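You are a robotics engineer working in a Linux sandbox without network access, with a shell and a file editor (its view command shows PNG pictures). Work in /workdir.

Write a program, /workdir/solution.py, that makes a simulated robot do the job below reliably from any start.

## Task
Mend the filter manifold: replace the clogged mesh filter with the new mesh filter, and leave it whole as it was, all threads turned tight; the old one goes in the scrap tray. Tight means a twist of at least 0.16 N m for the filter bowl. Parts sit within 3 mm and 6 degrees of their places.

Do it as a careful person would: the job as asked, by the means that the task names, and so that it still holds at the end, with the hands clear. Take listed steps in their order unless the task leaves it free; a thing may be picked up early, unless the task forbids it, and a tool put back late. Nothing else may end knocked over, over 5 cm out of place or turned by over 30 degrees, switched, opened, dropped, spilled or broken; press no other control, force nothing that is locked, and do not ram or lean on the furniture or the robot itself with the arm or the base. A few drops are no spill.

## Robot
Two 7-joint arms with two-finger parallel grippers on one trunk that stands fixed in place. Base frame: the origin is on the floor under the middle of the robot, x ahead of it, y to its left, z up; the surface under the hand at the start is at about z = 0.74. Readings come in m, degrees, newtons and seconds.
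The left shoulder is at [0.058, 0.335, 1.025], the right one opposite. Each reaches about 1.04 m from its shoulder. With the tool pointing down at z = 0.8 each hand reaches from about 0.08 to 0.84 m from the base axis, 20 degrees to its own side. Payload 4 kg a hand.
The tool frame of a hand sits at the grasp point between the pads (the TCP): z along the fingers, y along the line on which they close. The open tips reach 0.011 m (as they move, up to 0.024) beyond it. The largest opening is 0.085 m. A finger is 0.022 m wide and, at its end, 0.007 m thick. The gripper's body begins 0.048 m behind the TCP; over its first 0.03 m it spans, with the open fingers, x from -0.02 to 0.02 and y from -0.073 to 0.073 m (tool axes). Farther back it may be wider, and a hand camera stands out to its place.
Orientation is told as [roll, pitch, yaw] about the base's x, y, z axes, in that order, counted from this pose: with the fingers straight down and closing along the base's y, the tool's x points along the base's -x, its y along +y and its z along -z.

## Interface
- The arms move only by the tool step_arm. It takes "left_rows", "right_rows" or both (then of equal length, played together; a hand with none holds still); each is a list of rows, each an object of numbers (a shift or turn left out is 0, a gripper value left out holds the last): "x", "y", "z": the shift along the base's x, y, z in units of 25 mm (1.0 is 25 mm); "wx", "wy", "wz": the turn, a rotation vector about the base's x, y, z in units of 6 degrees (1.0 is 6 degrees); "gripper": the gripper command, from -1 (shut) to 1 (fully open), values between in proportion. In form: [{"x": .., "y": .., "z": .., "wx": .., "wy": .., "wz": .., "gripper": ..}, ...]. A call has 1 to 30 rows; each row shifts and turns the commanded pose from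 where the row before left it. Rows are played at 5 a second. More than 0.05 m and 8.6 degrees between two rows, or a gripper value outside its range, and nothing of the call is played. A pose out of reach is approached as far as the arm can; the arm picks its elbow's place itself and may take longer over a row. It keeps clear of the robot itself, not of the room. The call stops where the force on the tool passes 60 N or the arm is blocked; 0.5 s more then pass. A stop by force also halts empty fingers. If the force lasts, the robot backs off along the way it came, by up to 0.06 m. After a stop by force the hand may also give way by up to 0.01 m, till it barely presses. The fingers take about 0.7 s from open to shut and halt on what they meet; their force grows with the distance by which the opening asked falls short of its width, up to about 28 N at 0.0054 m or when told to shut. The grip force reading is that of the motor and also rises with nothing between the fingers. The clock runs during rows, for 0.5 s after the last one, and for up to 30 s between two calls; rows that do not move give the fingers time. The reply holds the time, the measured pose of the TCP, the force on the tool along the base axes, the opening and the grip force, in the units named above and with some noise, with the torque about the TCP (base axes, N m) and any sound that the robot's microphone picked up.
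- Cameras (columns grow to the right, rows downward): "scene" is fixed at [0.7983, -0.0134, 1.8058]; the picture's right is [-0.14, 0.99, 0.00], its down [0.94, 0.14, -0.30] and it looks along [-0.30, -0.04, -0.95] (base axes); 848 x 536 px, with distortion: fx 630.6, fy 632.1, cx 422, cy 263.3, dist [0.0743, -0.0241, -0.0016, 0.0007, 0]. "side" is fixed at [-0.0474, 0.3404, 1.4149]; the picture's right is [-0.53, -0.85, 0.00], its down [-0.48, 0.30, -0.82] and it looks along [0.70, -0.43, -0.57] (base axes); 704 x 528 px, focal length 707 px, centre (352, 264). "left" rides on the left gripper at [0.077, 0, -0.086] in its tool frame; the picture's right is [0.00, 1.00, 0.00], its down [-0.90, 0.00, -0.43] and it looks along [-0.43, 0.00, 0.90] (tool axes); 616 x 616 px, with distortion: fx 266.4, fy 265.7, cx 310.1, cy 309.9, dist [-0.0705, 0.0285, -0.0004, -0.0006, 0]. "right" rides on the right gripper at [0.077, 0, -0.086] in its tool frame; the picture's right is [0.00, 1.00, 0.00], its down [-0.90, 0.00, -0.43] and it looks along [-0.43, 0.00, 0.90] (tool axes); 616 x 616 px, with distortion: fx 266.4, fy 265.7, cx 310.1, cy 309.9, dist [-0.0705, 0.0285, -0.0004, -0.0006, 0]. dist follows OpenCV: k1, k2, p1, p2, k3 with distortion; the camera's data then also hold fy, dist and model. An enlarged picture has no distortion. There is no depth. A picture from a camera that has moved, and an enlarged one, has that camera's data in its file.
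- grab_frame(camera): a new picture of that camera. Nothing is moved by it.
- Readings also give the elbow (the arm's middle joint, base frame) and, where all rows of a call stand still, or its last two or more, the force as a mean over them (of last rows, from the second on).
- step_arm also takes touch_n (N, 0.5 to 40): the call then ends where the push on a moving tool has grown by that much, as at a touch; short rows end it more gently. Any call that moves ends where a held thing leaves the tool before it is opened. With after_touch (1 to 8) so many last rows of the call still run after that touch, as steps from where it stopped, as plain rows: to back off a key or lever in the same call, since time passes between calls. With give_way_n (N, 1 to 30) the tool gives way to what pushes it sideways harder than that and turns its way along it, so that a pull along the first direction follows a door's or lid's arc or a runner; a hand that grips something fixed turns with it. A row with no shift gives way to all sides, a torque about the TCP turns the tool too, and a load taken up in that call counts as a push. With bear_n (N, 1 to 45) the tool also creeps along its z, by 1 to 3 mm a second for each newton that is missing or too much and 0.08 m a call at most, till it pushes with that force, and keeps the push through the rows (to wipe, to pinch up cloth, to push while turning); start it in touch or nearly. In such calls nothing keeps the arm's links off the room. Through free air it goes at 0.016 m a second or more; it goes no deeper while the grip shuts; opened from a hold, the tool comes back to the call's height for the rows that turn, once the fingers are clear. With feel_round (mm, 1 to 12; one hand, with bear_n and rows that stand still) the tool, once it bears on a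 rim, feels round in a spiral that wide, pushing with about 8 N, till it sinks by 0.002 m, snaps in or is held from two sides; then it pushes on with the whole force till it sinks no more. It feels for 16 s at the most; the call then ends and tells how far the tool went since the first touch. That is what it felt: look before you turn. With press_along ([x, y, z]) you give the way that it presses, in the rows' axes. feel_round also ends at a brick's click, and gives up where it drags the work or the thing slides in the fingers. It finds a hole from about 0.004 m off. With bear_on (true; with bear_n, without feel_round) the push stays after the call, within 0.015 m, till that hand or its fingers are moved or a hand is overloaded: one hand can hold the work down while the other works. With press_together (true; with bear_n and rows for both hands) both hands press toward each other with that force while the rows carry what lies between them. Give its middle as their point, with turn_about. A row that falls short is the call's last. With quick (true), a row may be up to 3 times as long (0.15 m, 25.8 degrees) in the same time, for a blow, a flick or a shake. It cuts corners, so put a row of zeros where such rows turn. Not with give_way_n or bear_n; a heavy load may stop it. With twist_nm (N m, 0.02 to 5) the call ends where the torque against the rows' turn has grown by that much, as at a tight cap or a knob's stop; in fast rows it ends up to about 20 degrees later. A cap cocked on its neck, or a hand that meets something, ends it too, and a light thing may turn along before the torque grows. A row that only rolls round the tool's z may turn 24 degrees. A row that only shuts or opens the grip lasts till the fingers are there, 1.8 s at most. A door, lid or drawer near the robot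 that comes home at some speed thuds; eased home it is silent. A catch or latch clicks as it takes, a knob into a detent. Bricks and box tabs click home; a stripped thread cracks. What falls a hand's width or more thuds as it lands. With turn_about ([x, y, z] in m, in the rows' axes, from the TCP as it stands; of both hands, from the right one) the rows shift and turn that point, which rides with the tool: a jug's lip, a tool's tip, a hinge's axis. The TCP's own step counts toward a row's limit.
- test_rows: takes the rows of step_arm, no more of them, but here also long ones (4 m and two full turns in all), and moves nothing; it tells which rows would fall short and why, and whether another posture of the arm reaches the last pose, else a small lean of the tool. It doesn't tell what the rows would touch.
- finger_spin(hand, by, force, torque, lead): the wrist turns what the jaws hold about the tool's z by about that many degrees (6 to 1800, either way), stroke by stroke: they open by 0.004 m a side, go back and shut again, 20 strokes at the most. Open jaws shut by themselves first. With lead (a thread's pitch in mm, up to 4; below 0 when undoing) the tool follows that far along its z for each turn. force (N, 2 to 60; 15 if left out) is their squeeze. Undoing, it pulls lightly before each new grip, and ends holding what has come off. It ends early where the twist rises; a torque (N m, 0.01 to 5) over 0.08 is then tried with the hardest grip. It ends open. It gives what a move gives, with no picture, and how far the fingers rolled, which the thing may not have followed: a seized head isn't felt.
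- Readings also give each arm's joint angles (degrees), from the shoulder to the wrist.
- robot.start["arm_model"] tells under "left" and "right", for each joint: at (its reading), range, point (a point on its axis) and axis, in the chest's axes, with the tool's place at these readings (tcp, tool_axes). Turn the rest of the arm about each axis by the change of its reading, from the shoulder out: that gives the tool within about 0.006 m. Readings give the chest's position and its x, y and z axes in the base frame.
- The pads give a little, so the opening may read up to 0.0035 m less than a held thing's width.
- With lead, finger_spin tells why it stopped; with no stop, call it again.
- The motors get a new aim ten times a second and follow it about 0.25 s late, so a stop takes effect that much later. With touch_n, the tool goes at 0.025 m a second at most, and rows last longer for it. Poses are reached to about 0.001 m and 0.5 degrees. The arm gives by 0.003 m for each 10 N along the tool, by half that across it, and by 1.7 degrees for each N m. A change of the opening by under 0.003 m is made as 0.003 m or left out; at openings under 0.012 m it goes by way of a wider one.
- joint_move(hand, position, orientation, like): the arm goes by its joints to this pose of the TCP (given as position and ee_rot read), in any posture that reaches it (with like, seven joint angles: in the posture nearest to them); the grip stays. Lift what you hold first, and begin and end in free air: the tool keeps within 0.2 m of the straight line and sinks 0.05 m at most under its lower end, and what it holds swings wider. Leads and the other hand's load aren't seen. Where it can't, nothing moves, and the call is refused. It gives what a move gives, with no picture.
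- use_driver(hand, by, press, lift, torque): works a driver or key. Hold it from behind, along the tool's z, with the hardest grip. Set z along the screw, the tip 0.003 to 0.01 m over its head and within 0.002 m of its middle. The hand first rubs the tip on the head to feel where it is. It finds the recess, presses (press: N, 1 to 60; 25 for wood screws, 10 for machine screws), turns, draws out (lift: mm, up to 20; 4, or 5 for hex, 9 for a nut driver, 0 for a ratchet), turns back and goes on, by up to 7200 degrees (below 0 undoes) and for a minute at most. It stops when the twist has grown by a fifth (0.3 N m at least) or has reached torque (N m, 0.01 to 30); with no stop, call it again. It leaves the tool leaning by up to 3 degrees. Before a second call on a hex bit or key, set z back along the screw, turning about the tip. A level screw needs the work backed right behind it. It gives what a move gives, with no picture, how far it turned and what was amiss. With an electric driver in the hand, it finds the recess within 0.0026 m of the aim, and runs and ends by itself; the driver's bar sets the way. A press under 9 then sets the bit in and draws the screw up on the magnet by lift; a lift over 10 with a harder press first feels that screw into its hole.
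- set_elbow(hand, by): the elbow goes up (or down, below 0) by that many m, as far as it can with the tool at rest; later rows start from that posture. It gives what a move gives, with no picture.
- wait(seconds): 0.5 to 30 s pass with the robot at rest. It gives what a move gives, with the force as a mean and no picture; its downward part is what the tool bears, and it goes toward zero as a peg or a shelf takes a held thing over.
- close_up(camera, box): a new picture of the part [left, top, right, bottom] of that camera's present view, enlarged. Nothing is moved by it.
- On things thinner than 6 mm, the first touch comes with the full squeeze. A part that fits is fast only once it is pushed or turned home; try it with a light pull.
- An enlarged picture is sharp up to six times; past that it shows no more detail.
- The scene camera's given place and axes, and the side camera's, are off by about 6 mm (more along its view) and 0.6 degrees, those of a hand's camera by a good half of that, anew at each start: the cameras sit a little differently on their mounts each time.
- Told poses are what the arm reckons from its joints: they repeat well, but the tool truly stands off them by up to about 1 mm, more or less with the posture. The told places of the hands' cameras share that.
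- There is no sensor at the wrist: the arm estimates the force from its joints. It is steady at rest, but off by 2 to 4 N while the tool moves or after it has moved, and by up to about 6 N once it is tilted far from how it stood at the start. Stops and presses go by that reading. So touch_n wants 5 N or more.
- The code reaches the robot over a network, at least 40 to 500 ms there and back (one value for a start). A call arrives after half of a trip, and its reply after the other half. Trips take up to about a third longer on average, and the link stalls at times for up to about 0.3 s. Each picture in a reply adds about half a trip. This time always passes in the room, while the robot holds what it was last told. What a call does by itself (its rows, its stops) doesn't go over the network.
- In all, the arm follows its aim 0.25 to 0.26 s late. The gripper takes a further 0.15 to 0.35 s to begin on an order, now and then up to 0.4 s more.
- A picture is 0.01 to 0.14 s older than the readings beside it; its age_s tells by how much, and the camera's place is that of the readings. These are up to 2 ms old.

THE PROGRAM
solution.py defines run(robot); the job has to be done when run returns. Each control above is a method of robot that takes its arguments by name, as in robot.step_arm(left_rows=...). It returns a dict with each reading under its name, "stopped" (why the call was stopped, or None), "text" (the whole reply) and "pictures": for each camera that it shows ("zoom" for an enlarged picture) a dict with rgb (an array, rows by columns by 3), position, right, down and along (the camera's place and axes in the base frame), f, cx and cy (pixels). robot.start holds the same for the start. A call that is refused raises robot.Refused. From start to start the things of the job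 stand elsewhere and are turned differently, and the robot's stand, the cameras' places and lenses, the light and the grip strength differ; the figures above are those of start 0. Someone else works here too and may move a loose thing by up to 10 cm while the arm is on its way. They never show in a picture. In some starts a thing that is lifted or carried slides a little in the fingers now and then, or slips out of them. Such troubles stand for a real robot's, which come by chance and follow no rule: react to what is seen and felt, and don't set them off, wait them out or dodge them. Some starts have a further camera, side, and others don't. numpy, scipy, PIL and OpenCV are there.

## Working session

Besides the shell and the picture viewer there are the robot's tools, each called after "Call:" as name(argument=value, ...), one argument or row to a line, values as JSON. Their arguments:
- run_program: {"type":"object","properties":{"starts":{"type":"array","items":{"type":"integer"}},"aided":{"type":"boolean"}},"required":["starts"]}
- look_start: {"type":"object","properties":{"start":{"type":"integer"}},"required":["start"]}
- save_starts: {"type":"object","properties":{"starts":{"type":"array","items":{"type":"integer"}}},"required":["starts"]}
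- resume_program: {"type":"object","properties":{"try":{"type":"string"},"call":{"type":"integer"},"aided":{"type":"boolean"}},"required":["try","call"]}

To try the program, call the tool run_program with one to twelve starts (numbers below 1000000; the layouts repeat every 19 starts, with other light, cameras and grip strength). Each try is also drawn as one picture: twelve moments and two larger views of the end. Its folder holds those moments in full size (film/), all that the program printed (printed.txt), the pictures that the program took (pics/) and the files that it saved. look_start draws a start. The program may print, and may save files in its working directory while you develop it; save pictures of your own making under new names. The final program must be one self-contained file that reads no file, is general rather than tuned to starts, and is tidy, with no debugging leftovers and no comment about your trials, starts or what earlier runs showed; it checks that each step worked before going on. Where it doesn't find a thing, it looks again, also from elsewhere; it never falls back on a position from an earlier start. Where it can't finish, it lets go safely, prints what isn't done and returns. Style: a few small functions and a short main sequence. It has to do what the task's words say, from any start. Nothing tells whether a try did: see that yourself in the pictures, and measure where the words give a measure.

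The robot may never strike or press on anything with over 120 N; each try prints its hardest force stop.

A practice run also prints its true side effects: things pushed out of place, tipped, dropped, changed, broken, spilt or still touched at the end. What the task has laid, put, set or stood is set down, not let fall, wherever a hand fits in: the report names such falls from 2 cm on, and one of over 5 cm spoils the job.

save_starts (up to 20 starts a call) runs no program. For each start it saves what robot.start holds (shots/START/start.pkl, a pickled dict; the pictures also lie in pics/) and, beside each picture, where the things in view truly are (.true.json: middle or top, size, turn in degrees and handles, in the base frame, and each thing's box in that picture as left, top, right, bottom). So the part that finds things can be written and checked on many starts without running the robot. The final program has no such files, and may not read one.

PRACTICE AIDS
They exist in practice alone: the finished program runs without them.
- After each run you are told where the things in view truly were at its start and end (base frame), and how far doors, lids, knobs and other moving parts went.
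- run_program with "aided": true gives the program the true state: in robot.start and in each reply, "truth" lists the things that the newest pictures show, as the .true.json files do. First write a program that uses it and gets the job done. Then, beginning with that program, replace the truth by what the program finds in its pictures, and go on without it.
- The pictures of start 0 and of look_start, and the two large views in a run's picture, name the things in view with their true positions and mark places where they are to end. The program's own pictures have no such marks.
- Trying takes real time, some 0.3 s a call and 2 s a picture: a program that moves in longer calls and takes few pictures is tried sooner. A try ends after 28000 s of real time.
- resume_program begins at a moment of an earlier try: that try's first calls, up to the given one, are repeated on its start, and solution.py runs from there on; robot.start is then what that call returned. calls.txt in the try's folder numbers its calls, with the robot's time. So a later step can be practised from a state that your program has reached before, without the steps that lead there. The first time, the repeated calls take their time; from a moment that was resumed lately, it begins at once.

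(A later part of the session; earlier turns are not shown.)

```bash
cd /workdir && sed -n 930,1362p src/main.py
```

```text
                yield from sorted(likely, key=lambda place: -belief([sight], place))

    def find(self, part, near, *guesses, floor=BENCH):
        """Find a part at one of the guessed places, or else anywhere on the bench."""
        self.places.pop(part, None)
        heights, tried = np.maximum(self.heights(), floor), []
        for place in chain(guesses, self.candidates(part, near, heights)):
            if all(length(place.centre - centre) > 0.02 for centre in tried):
                if self.inspect(part, place, heights):
                    return
                tried.append(place.centre)
        raise Unfinished(f'the {part.name} is nowhere in reach')

    def find_again(self, part, near):
        """Find a part on the manifold, where it was last seen, or else round a point."""
        seat = self.seat(part)
        last = self.places.pop(part, seat)
        self.use(self.main)
        sights = [self.sight(part, seat.centre) for turn in (45, 135) if self.face(seat.centre, 0.13, turn)]
        if sights and part is SPRING:
            seat = fit(sights, seat, 0.004 * np.eye(3)[:2])
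        if belief(sights, seat) > part.sure:
            self.places[part] = seat
        else:
            self.find(part, near, *([] if length(last.centre - seat.centre) < 0.015 else [last]))

    def glance(self, part):
        """Check from where the hand is that a part is at its place."""
        place = self.places[part]
        sight = self.sight(part, place.centre)
        if self.is_on_stem(part):
            there = belief([sight], place, 0.5) > part.sure
        else:
            fitted = fit_resting([sight], place)
            before, after = sight.match(place, 0.5), sight.match(fitted, 0.5)
            there = after > 0.4 and (length(fitted.centre - place.centre) < part.radius / 3 or after < before + 0.1)
        if not there:
            raise Mishap(f'the {part.name} is not at its place')

    def find_tray(self):
        near = self.tray[0] if self.tray else self.axis
        for distance, turn in product((0.2, 0.32), (45, 180, 315)):
            tray = self.face(near + BENCH * UP, distance, turn) and see_tray(self.hand.view())
            if tray:
                self.tray = tray
                return
        raise Unfinished('the scrap tray is not in sight')

    def survey(self):
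        self.left.go_home()
        self.right.go_home()
        self.use(self.right)
        views = self.right.first_views
        self.bench = see_bench(views)
        for corners in surroundings(self.bench) + see_leaflet(views[0]):
            build_up(self.fixtures, corners)
        self.find(BOWL, self.bench, floor=BLOCK_TOP)
        self.hand.level(self.places[BOWL].centre[2] - TIGHT)
        self.axis = self.places[BOWL].centre * [1, 1, 0]
        self.places[BOWL] = Place(self.axis + TIGHT * UP, UP)
        for corners in see_manifold(views, self.axis):
            build_up(self.fixtures, corners)
        self.bare = see_bare(views, self.axis + grid(*[np.arange(-0.3, 0.31, 0.03)] * 2, [BENCH]))
        self.tray = next(filter(None, map(see_tray, views)), None)
        if not self.tray:
            self.find_tray()
        self.find(NEW, self.axis)
        self.choose_hands()
        self.feel_axis()
        self.places.update({part: self.seat(part) for part in (SPRING, OLD)})

    # moving the parts

    def usable(self, hand, poses, body, part, held):
        """For each pose, a cost that grows with strain and nearness to things; endless if it cannot be taken."""
        costs = np.maximum(hand.strain(poses), hand.strain(self.above(poses, held)))
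        costs[costs > 1] = np.inf
        for margin, cost in ((0.003, np.inf), (0.012, 0.5)):
            costs[lowest(poses, body, self.heights(margin, [part])) > poses[..., 2] - 0.001] += cost
        return costs

    def best_rest(self, hand, held, spots, lean, start):
        """Spot and yaw at which a held part is best set down, coming from a pose; None if there is none."""
        yaws = np.arange(0, 360, 15)
        poses = held.poses(spots, yaws, lean)
        if abs(poses[0, 4]) > 95:
            return None
        body = gripper_points(held.part.width, held.part.width + 0.012)
        costs = self.usable(hand, poses, body, held.part, held)
        costs += np.abs(wrapped(poses[:, 3] - start[3])) / 180 + np.repeat(np.arange(len(spots)), len(yaws)) / 10
        if lean:  # it should come to lie so that it can be stood up next
            later = poses * [1, 1, 1, 1, 0] + np.array([[[0, 0, 0.01, 0, -lean / 2]], [[0, 0, 0.01, 180, lean / 2]]])
            costs += 3 * self.usable(self.main, later, body, held.part, None).min(0).clip(0, 2)
        for i in np.argsort(costs)[:6]:
            if costs[i] < np.inf and hand.route(start, self.above(poses[i], held), *self.clearance(held)) is not None:
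                return spots[i // len(yaws)], yaws[i % len(yaws)]
        return None

    def plan(self, hand, part, spots, lean, most_tilt):
        """The grasp with the least tilt, at both ends, from which the part can be set on one of the spots."""
        place, options = self.places[part], []
        axes = [place.axis] if part is BOWL or place.stands else [place.axis, -place.axis]
        for axis, tilt in product(axes, range(-60, 51, 10)):
            for grasp, offset in grasps(part, Place(place.centre, axis), tilt):
                held = hold_at(part, Place(place.centre, axis), grasp[:3], tool_axes(grasp))
                tilts = np.array([tilt, held.poses(spots[:1], [0], lean)[0, 4]])
                if abs(tilts[1]) <= most_tilt:
                    options.append((np.maximum(tilts, -1.3 * tilts) @ [0.02, 0.05] + 30 * offset, grasp, held))
        for play in (0.012, 0.005) if options else ():
            opening, poses = part.width + 2 * play, np.array([grasp for _, grasp, _ in options])
            costs = self.usable(hand, poses, gripper_points(part.width, opening), part, None)
            costs += np.abs(wrapped(poses[:, 3] - hand.pose[3])) / 180 + [cost for cost, _, _ in options]
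            hopeless = []
            for i in np.argsort(costs)[:np.isfinite(costs).sum()]:
                cost, grasp, held = options[i]
                if hopeless.count(round(cost, 2)) < 2:
                    rest = self.best_rest(hand, held, spots, lean, self.above(grasp, held))
                    if rest:
                        self.places[part] = Place(place.centre, tool_axes(grasp) @ held.place.axis)
                        return Plan(grasp, opening, *rest, lean)
                    hopeless.append(round(cost, 2))
        return None

    def choose(self, part, goal):
        """A hand and a plan that take the part to its goal, or to where it is better placed for that."""
        there, bench = goal.spots(part), self.bench_spots(part)
        if self.places[part].stands and self.places[part].axis[2] > 0:
            ways = [(there, 0, 32), (there, 0, 72), (bench, 0, 62)]
        else:
            ways = [(there, 0, 52), (bench, 0, 62), (there, 0, 72), (bench, 0, 82), (bench, 90, 52), (bench, -90, 52)]
            if goal is self.scrap:
                ways[:0] = [(there, 90, 42), (there, -90, 42)]
        for way, hand in product(ways, self.hands):
            plan = len(way[0]) and self.plan(hand, part, *way)
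            if plan:
                return hand, plan
        return None, None

    def choose_rake(self, part):
        """A hand and a stroke of its shut fingers that leave a lying part with more room, or nearer by."""
        place, body = self.places[part], gripper_points(0)
        floor = place.centre[2] - part.extent(place.axis)
        room = MAP_CELL * cv2.distanceTransform(np.uint8(self.heights(0, [part]) < floor + 0.006), cv2.DIST_L2, 5)
        handy = self.axis + BENCH * UP - 0.16 * heading(0)

        def promise(way):
            points = place.centre + grid((-part.half, 0, part.half), (0.01, 0.03)) @ [place.axis, way]
            return np.sqrt(look_up(room, points).clip(0, 0.1)).mean() - 0.5 * length(place.centre + 0.04 * way - handy)

        ways = sorted((heading(bearing(place.axis) + turn) for turn in range(0, 360, 90)), key=promise, reverse=True)
        for way, hand in product([way for way in ways if promise(way) > promise(0 * way)], self.hands):
            starts = rakes(part, place, way)
            strokes = starts + np.linspace(0, 0.05, 5)[:, None, None] * np.r_[way, 0, 0]
            costs = self.usable(hand, strokes, body, part, None).max(0) + np.abs(starts[:, 4]) / 40
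            if costs.min() < np.inf:
                return hand, strokes[:, costs.argmin()]
        return None, None

    def pick(self, part, plan):
        hand, centre = self.hand, self.places[part].centre
        self.travel(self.above(plan.grasp, None))
        if length(centre - self.last_pick) > 0.004:  # else a search has just confirmed this place
            self.last_pick = centre
            self.glance(part)
        hand.jaws(plan.opening)
        if hand.lower(plan.grasp) > 0.004:
            raise Mishap(f'something is in the way of the {part.name}')
        hand.jaws(0)
        if not hand.holds(part):
            raise Mishap(f'the jaws missed the {part.name}')
        centre, axis = hold_at(part, self.places[part], hand.position, hand.axes).place
        if part is BOWL and self.is_on_stem(BOWL):
            self.ease_off()
        del self.places[part]
        self.held = Hold(part, Place(centre * [1, 0, 1], unit(axis * [1, 0, 1])))

    def rake(self, part, stroke):
        hand, (centre, axis) = self.hand, self.places[part]
        with suppress(Mishap):
            self.travel(self.above(stroke[0], None))
            hand.jaws(0)
            hand.lower(stroke[0])
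            hand.follow(stroke[1:], 0.004, touch_n=20)
        self.let_go()
        self.find(part, centre, Place(centre + (stroke[-1] - stroke[0])[:3] / 2, axis))

    def check_grip(self):
        """See how the held part sits in the jaws, which it may have slid or swung in."""
        (part, (centre, axis)), hand = self.held, self.hand
        place = Place(hand.position + hand.axes @ centre, hand.axes @ axis)
        sight, pivot = self.sight(part, place.centre), hand.axes[:, 1]
        self.check_hold()
        if part is BOWL:  # the shadows on the manifold are as dark as the bowl
            manifold = self.axis + grid((-0.06, 0.06), (-0.09, 0.09), (BENCH, BLOCK_TOP))
            fill(sight.view.free, sight.view.project(manifold), 0)
        slid = fit([sight], place, [0.008 * place.axis])
        swung = fit([sight], slid, [0.008 * place.axis, 0.003 * np.cross(pivot, place.axis)], [4 * pivot])
        enough = 0.9 if part is BOWL else 0.5  # glare on the bowl's top can pass for a slide
        if sight.match(swung, 0.3) > max(enough, sight.match(slid, 0.3) + 0.045):
            self.held = hold_at(part, swung, hand.position, hand.axes)
        elif sight.match(slid, 0.3) > enough and slid.centre[2] < place.centre[2] + 0.001:  # nothing slides upward
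            self.held = hold_at(part, slid, hand.position, hand.axes)

    def set_down(self, spot, yaw, lean):
        hand, part = self.hand, self.held.part
        self.travel(self.above(self.held.poses([spot], [yaw], lean)[0], self.held))
        self.check_grip()
        pose = self.held.poses([spot], [yaw], lean)[0]
        self.travel(self.above(pose, self.held))
        if hand.lower(pose, beyond=0.015) > 0.003 and length((spot - self.axis)[:2]) < 0.001:
            self.check_hold()
            hand.feel_in()
        self.check_hold()
        if not -0.012 < hand.position[2] - pose[2] < 0.006:
            raise Mishap(f'the {part.name} did not come to rest where it should')
        axis = heading(yaw) * np.sign(lean) if lean else UP
        self.places[part], self.held = Place(spot + part.extent(axis) * UP, axis), None
        hand.jaws(part.width + 0.016)
        self.rise()
        hand.jaws(FULL_GAP)
        self.glance(part)

    def put_away(self):
        """Stand or lay the held part on the bench; if the arm can do neither, just bring it over a free spot."""
        hand, spots = self.hand, self.bench_spots(self.held.part)
        self.rise()
        for lean in (0, 90, -90):
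            rest = self.best_rest(hand, self.held, spots, lean, hand.pose)
            if rest:
                self.set_down(*rest, lean)
                return
        for spot in spots:
            pose = self.above(np.r_[spot, hand.pose[3:]], self.held)
            if hand.route(hand.pose, pose, *self.clearance(self.held)) is not None:
                self.travel(pose)
                return

    def let_go(self):
        """Set down whatever the hand still holds, and lift the open hand clear."""
        hand = self.hand
        if self.held and hand.holds(self.held.part):
            with suppress(Mishap):
                self.put_away()
        if self.held and hand.holds(self.held.part):
            hand.lower(hand.at_height(BENCH + 0.02))
        self.held = None
        if hand.gap > 0.005:
            hand.jaws(min(FULL_GAP, hand.gap + 0.016))
        hand.follow([self.above(hand.pose, None)], 0.02)
        hand.jaws(FULL_GAP)

    def recover(self, part):
        """After a mishap, learn anew where the part is, and the spring that the bowl may have hit."""
        near = self.hand.position
        self.let_go()
        self.find_again(part, near)
        if part is BOWL and not self.is_on_stem(BOWL) and self.is_on_stem(SPRING):
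            self.find_again(SPRING, self.axis)

    def carry(self, part, goal):
        """Take a part to its goal, or a step toward it; tell whether a hand could take it as it lies."""
        hand, plan = self.choose(part, goal)
        if plan:
            self.use(hand)
            try:
                self.pick(part, plan)
                self.set_down(plan.spot, plan.yaw, plan.lean)
            except Mishap as mishap:
                print(f'Trying again: {mishap}.')
                self.recover(part)
                if isinstance(mishap, Slip) and goal is not self.aside and goal.has(part):
                    self.set_anew(part, goal)
        return bool(plan)

    def set_anew(self, part, goal):
        """Take up a part that has fallen into its goal, and set it down there with care."""
        for _ in range(4):
            if self.carry(part, goal) or not self.make_room(part):
                return

    def make_room(self, part):
        """Move a loose part that crowds this one, or else rake this one out; tell whether either could be done."""
        centre, room = self.places[part].centre, 0.085 if self.places[part].stands else 0.145
        for other in (BOWL, NEW, SPRING):
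            crowds = other is not part and length(self.places[other].centre - centre) < room
            if crowds and not self.is_on_stem(other) and self.carry(other, self.aside):
                return True
        hand, stroke = self.choose_rake(part)
        if hand:
            self.use(hand)
            self.rake(part, stroke)
        return bool(hand)

    def bring(self, parts, goal):
        """Move the parts to the goal in their order, till they are all there."""
        for _ in range(12 + len(parts)):
            part = next((part for part in parts if not goal.has(part)), None)
            if part is None:
                return
            if part is BOWL and self.is_on_stem(BOWL):
                self.unscrew()
            if not (self.carry(part, goal) or self.make_room(part)):
                raise Unfinished(f'no hand can take the {part.name} as it lies')
        raise Unfinished(f'the {part.name} is not {goal.name}')

    def open_up(self):
        self.bring([BOWL, SPRING], self.aside)

    def discard(self):
        for _ in range(4):
            self.find_tray()
            if self.is_in_tray(OLD):
                return
            self.bring([OLD], self.scrap)
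        raise Unfinished('the clogged mesh filter is not in the scrap tray')

    # the thread

    def choose_hands(self):
        """The right hand works the thread, unless that is a stretch for it and the left one is nearer."""
        right, left = (length((self.axis - hand.shoulder)[:2]) for hand in (self.right, self.left))
        self.main = self.left if right > max(0.675, left) else self.right

    def straddle_bowl(self, height, roll):
        """Put the open jaws round the bowl, with the wrist wound back for this roll."""
        self.use(self.main)
        centre = self.axis + height * UP
        pose = np.r_[centre + (BOWL.hold + 0.005) * UP, self.hand.yaw_at(centre, 180) - roll / 2, 0]
        self.travel(self.above(pose + [0, 0, 0, 0, 10], None))
        self.hand.jaws(BOWL.width + 0.02)
        if self.hand.lower(pose) > 0.004:
            raise Mishap('the jaws do not go round the filter bowl')
        return pose

    def grip_bowl(self, pose):
        self.hand.follow([pose])
        self.hand.jaws(0)
        if not self.hand.holds(BOWL):
            raise Mishap('the jaws do not hold the filter bowl')

    def shift_grip(self, degrees):
        self.hand.jaws(BOWL.width + 0.02)
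        self.hand.roll(degrees)

    def feel_axis(self):
        """Pinch the fixed bowl from four sides: the jaws draw the hand onto the thread's axis."""
        pose, shift = self.straddle_bowl(TIGHT, -270), np.zeros(3)
        for turn in (-90, -90, -90, 0):
            self.grip_bowl(pose)
            across = unit(self.hand.axes[:, 1] * [1, 1, 0])
            shift += across * ((self.hand.position - self.axis) @ across) / 2
            self.shift_grip(turn)
            pose[3] += turn
        self.axis = self.axis + shift

    def ease_off(self):
        """Turn the held bowl back a little, as its thread may have caught again, and lift it with a light pull."""
        resting = self.hand.pose + [0, 0, 0, 15, 0]
        self.hand.follow([resting])
        self.hand.follow([resting + [0, 0, 0.011, 0, 0]], 0.003, touch_n=12)
        if self.hand.position[2] < resting[2] + 0.008:
            self.hand.lower(resting)
            raise Mishap('the filter bowl is still on its thread')

    def unscrew(self):
        """Turn the bowl off its thread, and leave it resting on the neck."""
        with suppress(Mishap):
            pose = self.straddle_bowl(self.places[BOWL].centre[2], STROKE)
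            for stroke in range(6):
                if stroke:
                    self.shift_grip(-STROKE)
                self.grip_bowl(pose)
                self.hand.roll(STROKE)
                pose[2] += PITCH * STROKE / 360 * (stroke < 4)
            self.places[BOWL] = self.seat(BOWL)
        self.let_go()

    def screw_on(self):
        """Screw the bowl on; tell whether it takes the full twist without turning further."""
        hand, pose = self.main, self.straddle_bowl(BOWL.seat, -STROKE)
        for _ in range(4):
            self.grip_bowl(pose)
            hand.step([{'z': -0.1}])
            hand.roll(-STROKE)
            self.shift_grip(STROKE)
            pose[2] -= PITCH * STROKE / 360
        hand.roll(-60)
        for _ in range(6):
            hand.reply = hand.robot.finger_spin(hand=hand.side, by=360, force=30, torque=TWIST, lead=1000 * PITCH)
            if hand.reply['stopped'] and abs(hand.reply['fingers rolled']) < 6:
                return True
        return False

    def tighten(self):
        """Tell whether the bowl could be screwed tight and then stands as low as it did."""
        tight = False
        with suppress(Mishap):
            tight = self.screw_on()
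        self.let_go()
        self.find(BOWL, self.axis, Place(self.axis + TIGHT * UP, UP))
        return tight and abs(self.places[BOWL].centre[2] - TIGHT) < 0.0025

    def reassemble(self):
        for attempt in range(3):
            if attempt:
                print('Trying again: the filter bowl did not go home.')
                self.bring([BOWL], self.aside)
                self.find_again(SPRING, self.axis)
            self.bring([NEW, SPRING, BOWL], self.manifold)
            if self.tighten():
                return
        raise Unfinished('the filter bowl does not go home')

    def withdraw(self):
        with suppress(self.hand.robot.Refused):
            self.let_go()
            self.park()


def run(robot):
    job = Job(robot)
    steps = {'find the parts': job.survey,
             'take off the bowl and the spring': job.open_up,
             'put the clogged filter in the scrap tray': job.discard,
             'fit the new filter, the spring and the bowl, turned tight': job.reassemble}
    try:
        for name in list(steps):
            steps[name]()
            del steps[name]
        print('Done: the new filter is in, the bowl is tight and the old filter is in the scrap tray.')
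    except (Unfinished, Mishap, robot.Refused) as reason:
        print(f'Stopped: {reason}. Not done: {"; ".join(steps)}.')
    job.withdraw()
```

View /workdir/runs/030_start188/film.png

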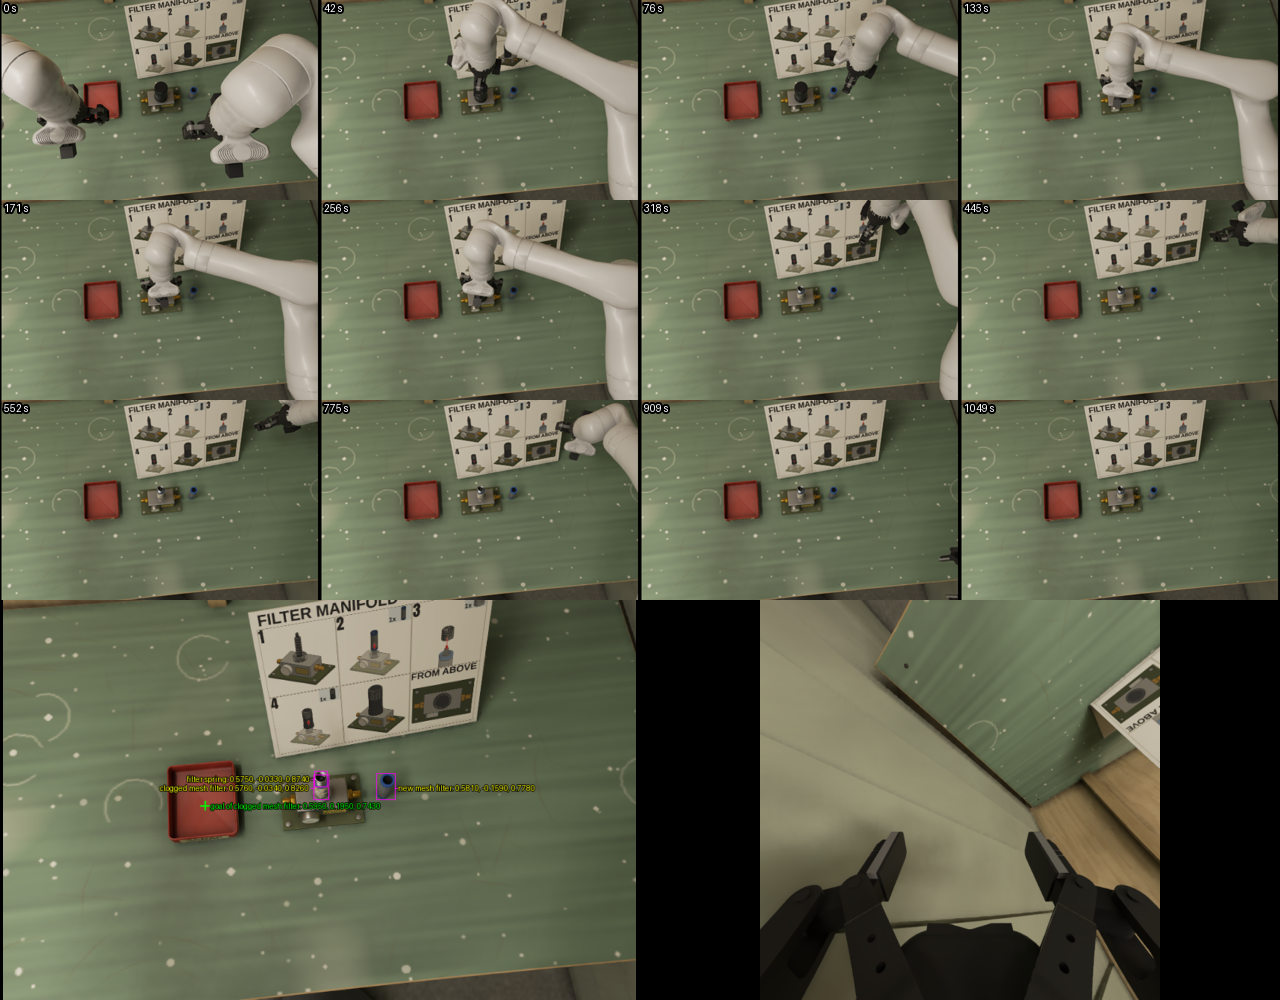

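```bash
cd /workdir && cut -c1-220 runs/030_start188/calls.txt | sed -n 1,12p; echo ...; grep -n -i -E "stop|block|force" runs/030_start188/calls.txt | cut -c1-260 | head -40; ls runs/030_start188/pics | wc -l; ls runs/030_start188/film; cat dev/build.sh; cat dev/fk.py | head -80
```

```text
1 0.9 s step_arm
2 3.6 s joint_move
3 4.4 s step_arm
4 8.5 s joint_move
5 12.1 s step_arm
6 13.2 s wait
7 13.4 s close_up
8 16.0 s step_arm
9 17.1 s wait
10 17.3 s close_up
11 19.1 s step_arm
12 20.3 s wait
...
386
00_0s.png
01_42s.png
02_76s.png
03_133s.png
04_171s.png
05_256s.png
06_318s.png
07_445s.png
08_552s.png
09_775s.png
10_909s.png
11_1049s.png
#!/bin/bash
# build.sh [seed]: dev build; with a seed also induced troubles
cd /workdir
cat src/main.py dev/hooks.py > solution.py
if [ -n "$1" ]; then echo "SEED = $1" >> solution.py; cat ${2:-dev/inject.py} >> solution.py; fi
python -m py_compile solution.py && echo built
import pickle,numpy as np,re,glob,sys
from scipy.spatial.transform import Rotation as R
s=pickle.load(open('/workdir/shots/12/start.pkl','rb'))
def fk(j,side='right'):
    m=s['arm_model'][side]; P=np.array(m['point']+[m['tcp']]); A=np.array(m['axis'])
    for i in range(7):
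        r=R.from_rotvec(A[i]*np.radians(j[i]-m['at'][i])); P[i+1:]=P[i]+r.apply(P[i+1:]-P[i]); 
        if i<6: A[i+1:]=r.apply(A[i+1:])
    return P+[0,0,1.025]
if __name__=='__main__':
    print(np.round(fk([-64,44,-104,89,43,100,47]),3))
    print(np.round(fk([-49,4,-23,89,1,87,155]),3))
    # elbow extremes over the logged stops
    rows=[]
    for f in sorted(glob.glob('runs/01[3489]*/log.txt')+glob.glob('runs/02*/log.txt')):
        t=open(f).read(); b=re.search(r'bench \[(\S+) (\S+)',t)
        if not b: continue
        by=float(b.group(2))
        for l in t.split('\n'):
            m=re.search(r'\[(\S+) (\S+) (\S+) \S+ \S+\] gap .* j(\[.*?\])',l)
            if m:
                j=eval(m.group(4)); p=np.array([float(m.group(i)) for i in (1,2,3)])
                for side in ('right','left'):
                    P=fk(j,side)
                    if np.linalg.norm(P[-1]-p)<.03: rows.append((round(P[3,1]-(by-.7),3),round(P[3,2],3),side,f[5:16],l.strip()[:60],j))
    print(len(rows)); 
    for r in sorted(rows)[:10]: print(r)
    for r in sorted(rows,key=lambda r:r[1])[:10]: print(r)
```

```bash
cd /workdir && cat dev/hooks.py; cat runs/030_start188/calls.txt | awk '{print $1,$2,$4}' | sed -n 150,330p | paste - - - - - - 
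```

```text
# ======== dev hooks
import time as _time, pickle as _pickle, traceback as _tb, functools as _ft
_log = open('log.txt', 'w'); _T0 = _time.time(); _S = dict(job=None, truth={}, shots=[], depth=0)
def log(*a): print(*a, file=_log, flush=True)
def _f(x):
    if isinstance(x, Part): return x.name.split()[0] if 'mesh' in x.name else x.name.split()[1]
    if isinstance(x, Place): return 'P(%s|%s)' % (_f(x.centre), _f(np.round(x.axis, 2)))
    if isinstance(x, Hand): return x.side
    if isinstance(x, Goal): return x.name
    if isinstance(x, np.ndarray):
        return '[' + ' '.join(('%.4f' % v).rstrip('0').replace('0.', '.', 1) if abs(v) < 1 else '%.3f' % v if abs(v) < 2 else '%.0f' % v for v in x) + ']' if x.ndim == 1 else 'arr%s' % (x.shape,)
    if isinstance(x, (list, tuple)): return '(' + ','.join(map(_f, x[:6])) + ')'
    if isinstance(x, float): return '%.4g' % x
    return str(x)[:60]
def _tr(part):
    t = _S['truth'].get(part.name); return t and (np.array(t['centre']), t['tilt'], t['yaw'])
def _err(part, place):
    t = _tr(part)
    return 'err %s tilt %.0f/%s yaw %.0f/%s' % (np.round((place.centre - t[0]) * 1e3, 1), angle(place.axis, UP), t[1], bearing(place.axis), t[2]) if t else ''
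def _wrap(cls, name, after=None):
    f = getattr(cls, name)
    @_ft.wraps(f)
    def g(self, *a, **k):
        job = _S['job']; c0 = _time.process_time(); _S['depth'] += 1; r = None
        try:
            r = f(self, *a, **k); return r
        except Exception as e:
            r = 'EXC ' + str(e); raise
        finally:
            _S['depth'] -= 1
            try: x = after(self, r, *a) if after else ''
            except Exception as e: x = 'hookerr %r' % e
            log(' ' * _S['depth'] + '%.0f/%.0f' % (job.hand.reply['clock'], _time.time() - _T0), name, ' '.join(map(_f, a)), '->', _f(r), x, 'cpu %.1f' % (_time.process_time() - c0))
    setattr(cls, name, g)
def _state(h): return '%s gap %.4f F%s j%s' % (_f(h.pose), h.gap, h.reply[h.side + '_contact_force'], np.round(h.reply[h.side + '_joint angles']).astype(int).tolist())
class _Spy:
    def __init__(s, robot): s._r = robot
    def __getattr__(s, n):
        v = getattr(s._r, n)
        if not callable(v) or n == 'Refused': return v
        def g(**k):
            r = (n == 'step_arm' and '_inject' in globals() and _inject(s._r, k)) or v(**k)
            if n == 'close_up':
                _S['truth'] = {t['name']: t for t in r.get('truth', []) if 'centre' in t}; _S['box'] = k['box']
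            if r.get('stopped') or n == 'finger_spin': log('      STOP', n, str(r['stopped'])[:150], r.get('fingers rolled', ''), r.get('strokes', ''), _f(np.array(r[_S['job'].hand.side + '_position'])), r[_S['job'].hand.side + '_contact_force'], r[_S['job'].hand.side + '_torque'][2])
            return r
        return g
_view = Hand.view
def _view2(self, *a):
    v = _view(self, *a); j = _S['job']
    _S['shots'].append(dict(origin=v.origin, axes=v.axes, focal=v.focal, middle=v.middle, balance=self.balance, args=a, pose=self.pose, tool=self.axes, gap=self.gap, truth=_S['truth'], clock=self.reply['clock'],
        jpg=cv2.imencode('.jpg', np.clip(v.rgb / self.balance + .5, 0, 255).astype(np.uint8), [1, 97])[1], free=cv2.imencode('.png', v.free.astype(np.uint8))[1],
        held=j.held and (j.held.part.name, tuple(j.held.place)), caller=[f.name for f in _tb.extract_stack() if f.name not in ('g', '_view2', 'sight', '_sight2', '<listcomp>')][-1]))
    return v
Hand.view = _view2
_sight = Job.sight
def _sight2(self, part, point):
    s = _S['sight'] = _sight(self, part, point); _S['shots'][-1]['part'] = part.name; return s
Job.sight = _sight2
_rec = recognise
def recognise(sights, guesses):
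    p = _rec(sights, guesses); log('      recognise #%d' % (len(_S['shots']) - 1), _f(p), 'belief %.2f' % belief(sights, p), [(round(float(s.match(p)), 2), round(float(s.marks(p)), 2)) for s in sights], _err(sights[0].part, p)); return p
_bel = belief
def belief(sights, place, *a):
    b = _bel(sights, place, *a)
    if _tb.extract_stack()[-2].name == 'find_again': log('      seat belief #%d %.2f' % (len(_S['shots']) - 1, b), _err(sights[0].part, place))
    return b
def _inhand(j, r):
    h = j.hand; p = Place(h.position + h.axes @ j.held.place.centre, h.axes @ j.held.place.axis)
    return '#%d %s match %.2f %s' % (len(_S['shots']) - 1, _f(j.held.place), _S['sight'].match(p, .4), _err(j.held.part, p))
_wrap(Hand, 'go_home', lambda h, r: _state(h)); _wrap(Hand, 'calibrate', lambda h, r: '%s %s' % (np.round(h.mount[:3] * 1e3, 1), np.round(np.degrees(h.mount[3:]), 2)))
_wrap(Hand, 'lower', lambda h, r, *a: _state(h)); _wrap(Hand, 'feel_in', lambda h, r, *a: _state(h) + ' | ' + ' '.join(l for l in h.reply['text'].split('\n') if not l.startswith(('left', 'right', 'chest', 'clock', 'truth')))[:300])
_wrap(Job, 'travel', lambda j, r, *a: _state(j.hand))
_wrap(Job, 'glance', lambda j, r, p: '#%d match %.2f marks %.2f %s' % (len(_S['shots']) - 1, _S['sight'].match(j.places[p], .5), _S['sight'].marks(j.places[p]), _err(p, j.places[p])))
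_wrap(Job, 'check_grip', _inhand); _wrap(Job, 'pick', lambda j, r, *a: 'gap %.4f' % j.hand.gap)
_wrap(Job, 'survey', lambda j, r: 'tray %s bare %d bench %s' % (_f(j.tray), len(j.bare), _f(j.bench)))
_wrap(Job, 'tighten', lambda j, r: 'dz %.4f' % (j.places[BOWL].centre[2] - TIGHT))
for _n in 'find find_again choose choose_rake rake set_down let_go recover unscrew find_tray ease_off set_anew make_room'.split(): _wrap(Job, _n)
_wrap(Job, 'feel_axis', lambda j, r: 'seen %s felt %s true %s' % (_f(j.places[BOWL].centre), _f(j.axis), _tr(BOWL) and _f(_tr(BOWL)[0])))
_gb = Job.grip_bowl
def _gb2(self, pose):
    try: _gb(self, pose)
    except Mishap: log('      grip_bowl failed', _state(self.hand)); raise
Job.grip_bowl = _gb2
_init = Job.__init__
def _init2(self, robot): _S['job'] = self; _init(self, robot)
Job.__init__ = _init2
_run = run
def run(robot):
    try: _run(_Spy(robot))
    except Exception: log(_tb.format_exc()); print('CRASH', _tb.format_exc()[-300:])
    j = _S['job']
    _pickle.dump(dict(shots=_S['shots'], fixtures=cv2.imencode('.png', np.round(j.fixtures * 1e4).astype(np.uint16))[1], axis=j.axis, tray=j.tray, bare=j.bare), open('shots.pkl', 'wb'))
150 283.8 wait	151 284.0 close_up	152 285.4 wait	153 285.5 close_up	154 286.9 wait	155 287.0 close_up
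156 290.3 step_arm	157 291.2 step_arm	158 292.3 wait	159 292.4 close_up	160 293.9 wait	161 294.1 close_up
162 295.5 wait	163 295.6 close_up	164 299.4 step_arm	165 300.3 step_arm	166 301.4 wait	167 301.5 close_up
168 305.7 step_arm	169 306.6 step_arm	170 307.8 wait	171 307.9 close_up	172 311.4 step_arm	173 312.5 wait
174 312.6 close_up	175 315.9 step_arm	176 316.7 step_arm	177 317.9 wait	178 318.0 close_up	179 322.2 wait
180 322.4 close_up	181 329.7 step_arm	182 331.3 step_arm	183 332.1 step_arm	184 333.3 wait	185 333.4 close_up
186 335.9 step_arm	187 337.0 wait	188 337.1 close_up	189 338.4 wait	190 338.5 close_up	191 341.1 step_arm
192 341.9 step_arm	193 343.0 wait	194 343.1 close_up	195 344.5 wait	196 344.7 close_up	197 346.0 wait
198 346.2 close_up	199 347.5 wait	200 347.7 close_up	201 349.1 wait	202 349.2 close_up	203 353.3 step_arm
204 354.4 wait	205 354.5 close_up	206 355.9 wait	207 356.0 close_up	208 357.7 wait	209 357.8 close_up
210 360.4 step_arm	211 361.3 step_arm	212 362.4 wait	213 362.6 close_up	214 364.1 wait	215 364.2 close_up
216 366.4 step_arm	217 367.6 wait	218 367.7 close_up	219 369.1 wait	220 369.2 close_up	221 370.7 wait
222 370.8 close_up	223 372.1 wait	224 372.3 close_up	225 373.6 wait	226 373.7 close_up	227 375.0 wait
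228 375.1 close_up	229 377.7 step_arm	230 378.8 wait	231 378.9 close_up	232 380.7 step_arm	233 381.8 wait
234 382.0 close_up	235 388.2 step_arm	236 389.1 step_arm	237 390.2 wait	238 390.3 close_up	239 397.4 step_arm
240 398.8 step_arm	241 399.6 step_arm	242 400.8 wait	243 400.9 close_up	244 409.6 step_arm	245 410.7 wait
246 410.9 close_up	247 417.2 step_arm	248 418.0 step_arm	249 419.1 wait	250 419.3 close_up	251 421.0 step_arm
252 422.1 wait	253 422.3 close_up	254 429.5 step_arm	255 430.7 step_arm	256 431.8 wait	257 432.0 close_up
258 444.9 wait	259 445.1 close_up	260 450.8 step_arm	261 451.7 step_arm	262 452.8 wait	263 452.9 close_up
264 458.1 step_arm	265 459.2 wait	266 459.3 close_up	267 462.3 step_arm	268 463.6 wait	269 463.8 close_up
270 469.2 step_arm	271 470.0 step_arm	272 471.1 wait	273 471.3 close_up	274 481.9 step_arm	275 487.5 step_arm
276 488.3 step_arm	277 489.4 wait	278 489.6 close_up	279 494.8 step_arm	280 495.8 step_arm	281 496.9 wait
282 497.0 close_up	283 500.2 step_arm	284 501.4 wait	285 501.5 close_up	286 502.8 wait	287 502.9 close_up
288 506.5 step_arm	289 507.3 step_arm	290 508.5 wait	291 508.7 close_up	292 510.4 wait	293 510.6 close_up
294 512.9 wait	295 513.0 close_up	296 514.9 wait	297 515.1 close_up	298 517.9 step_arm	299 519.1 wait
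300 519.2 close_up	301 524.7 step_arm	302 525.8 wait	303 526.0 close_up	304 529.9 step_arm	305 530.8 step_arm
306 531.9 wait	307 532.0 close_up	308 535.9 step_arm	309 537.5 step_arm	310 538.6 wait	311 538.8 close_up
312 545.2 step_arm	313 546.3 wait	314 546.4 close_up	315 552.4 step_arm	316 553.6 wait	317 553.7 close_up
318 564.4 step_arm	319 565.2 step_arm	320 566.1 step_arm	321 569.4 joint_move	322 573.0 step_arm	323 574.4 wait
324 574.5 close_up	325 576.4 step_arm	326 577.5 wait	327 577.7 close_up	328 580.3 step_arm	329 581.4 wait
330 581.5 close_up					
```

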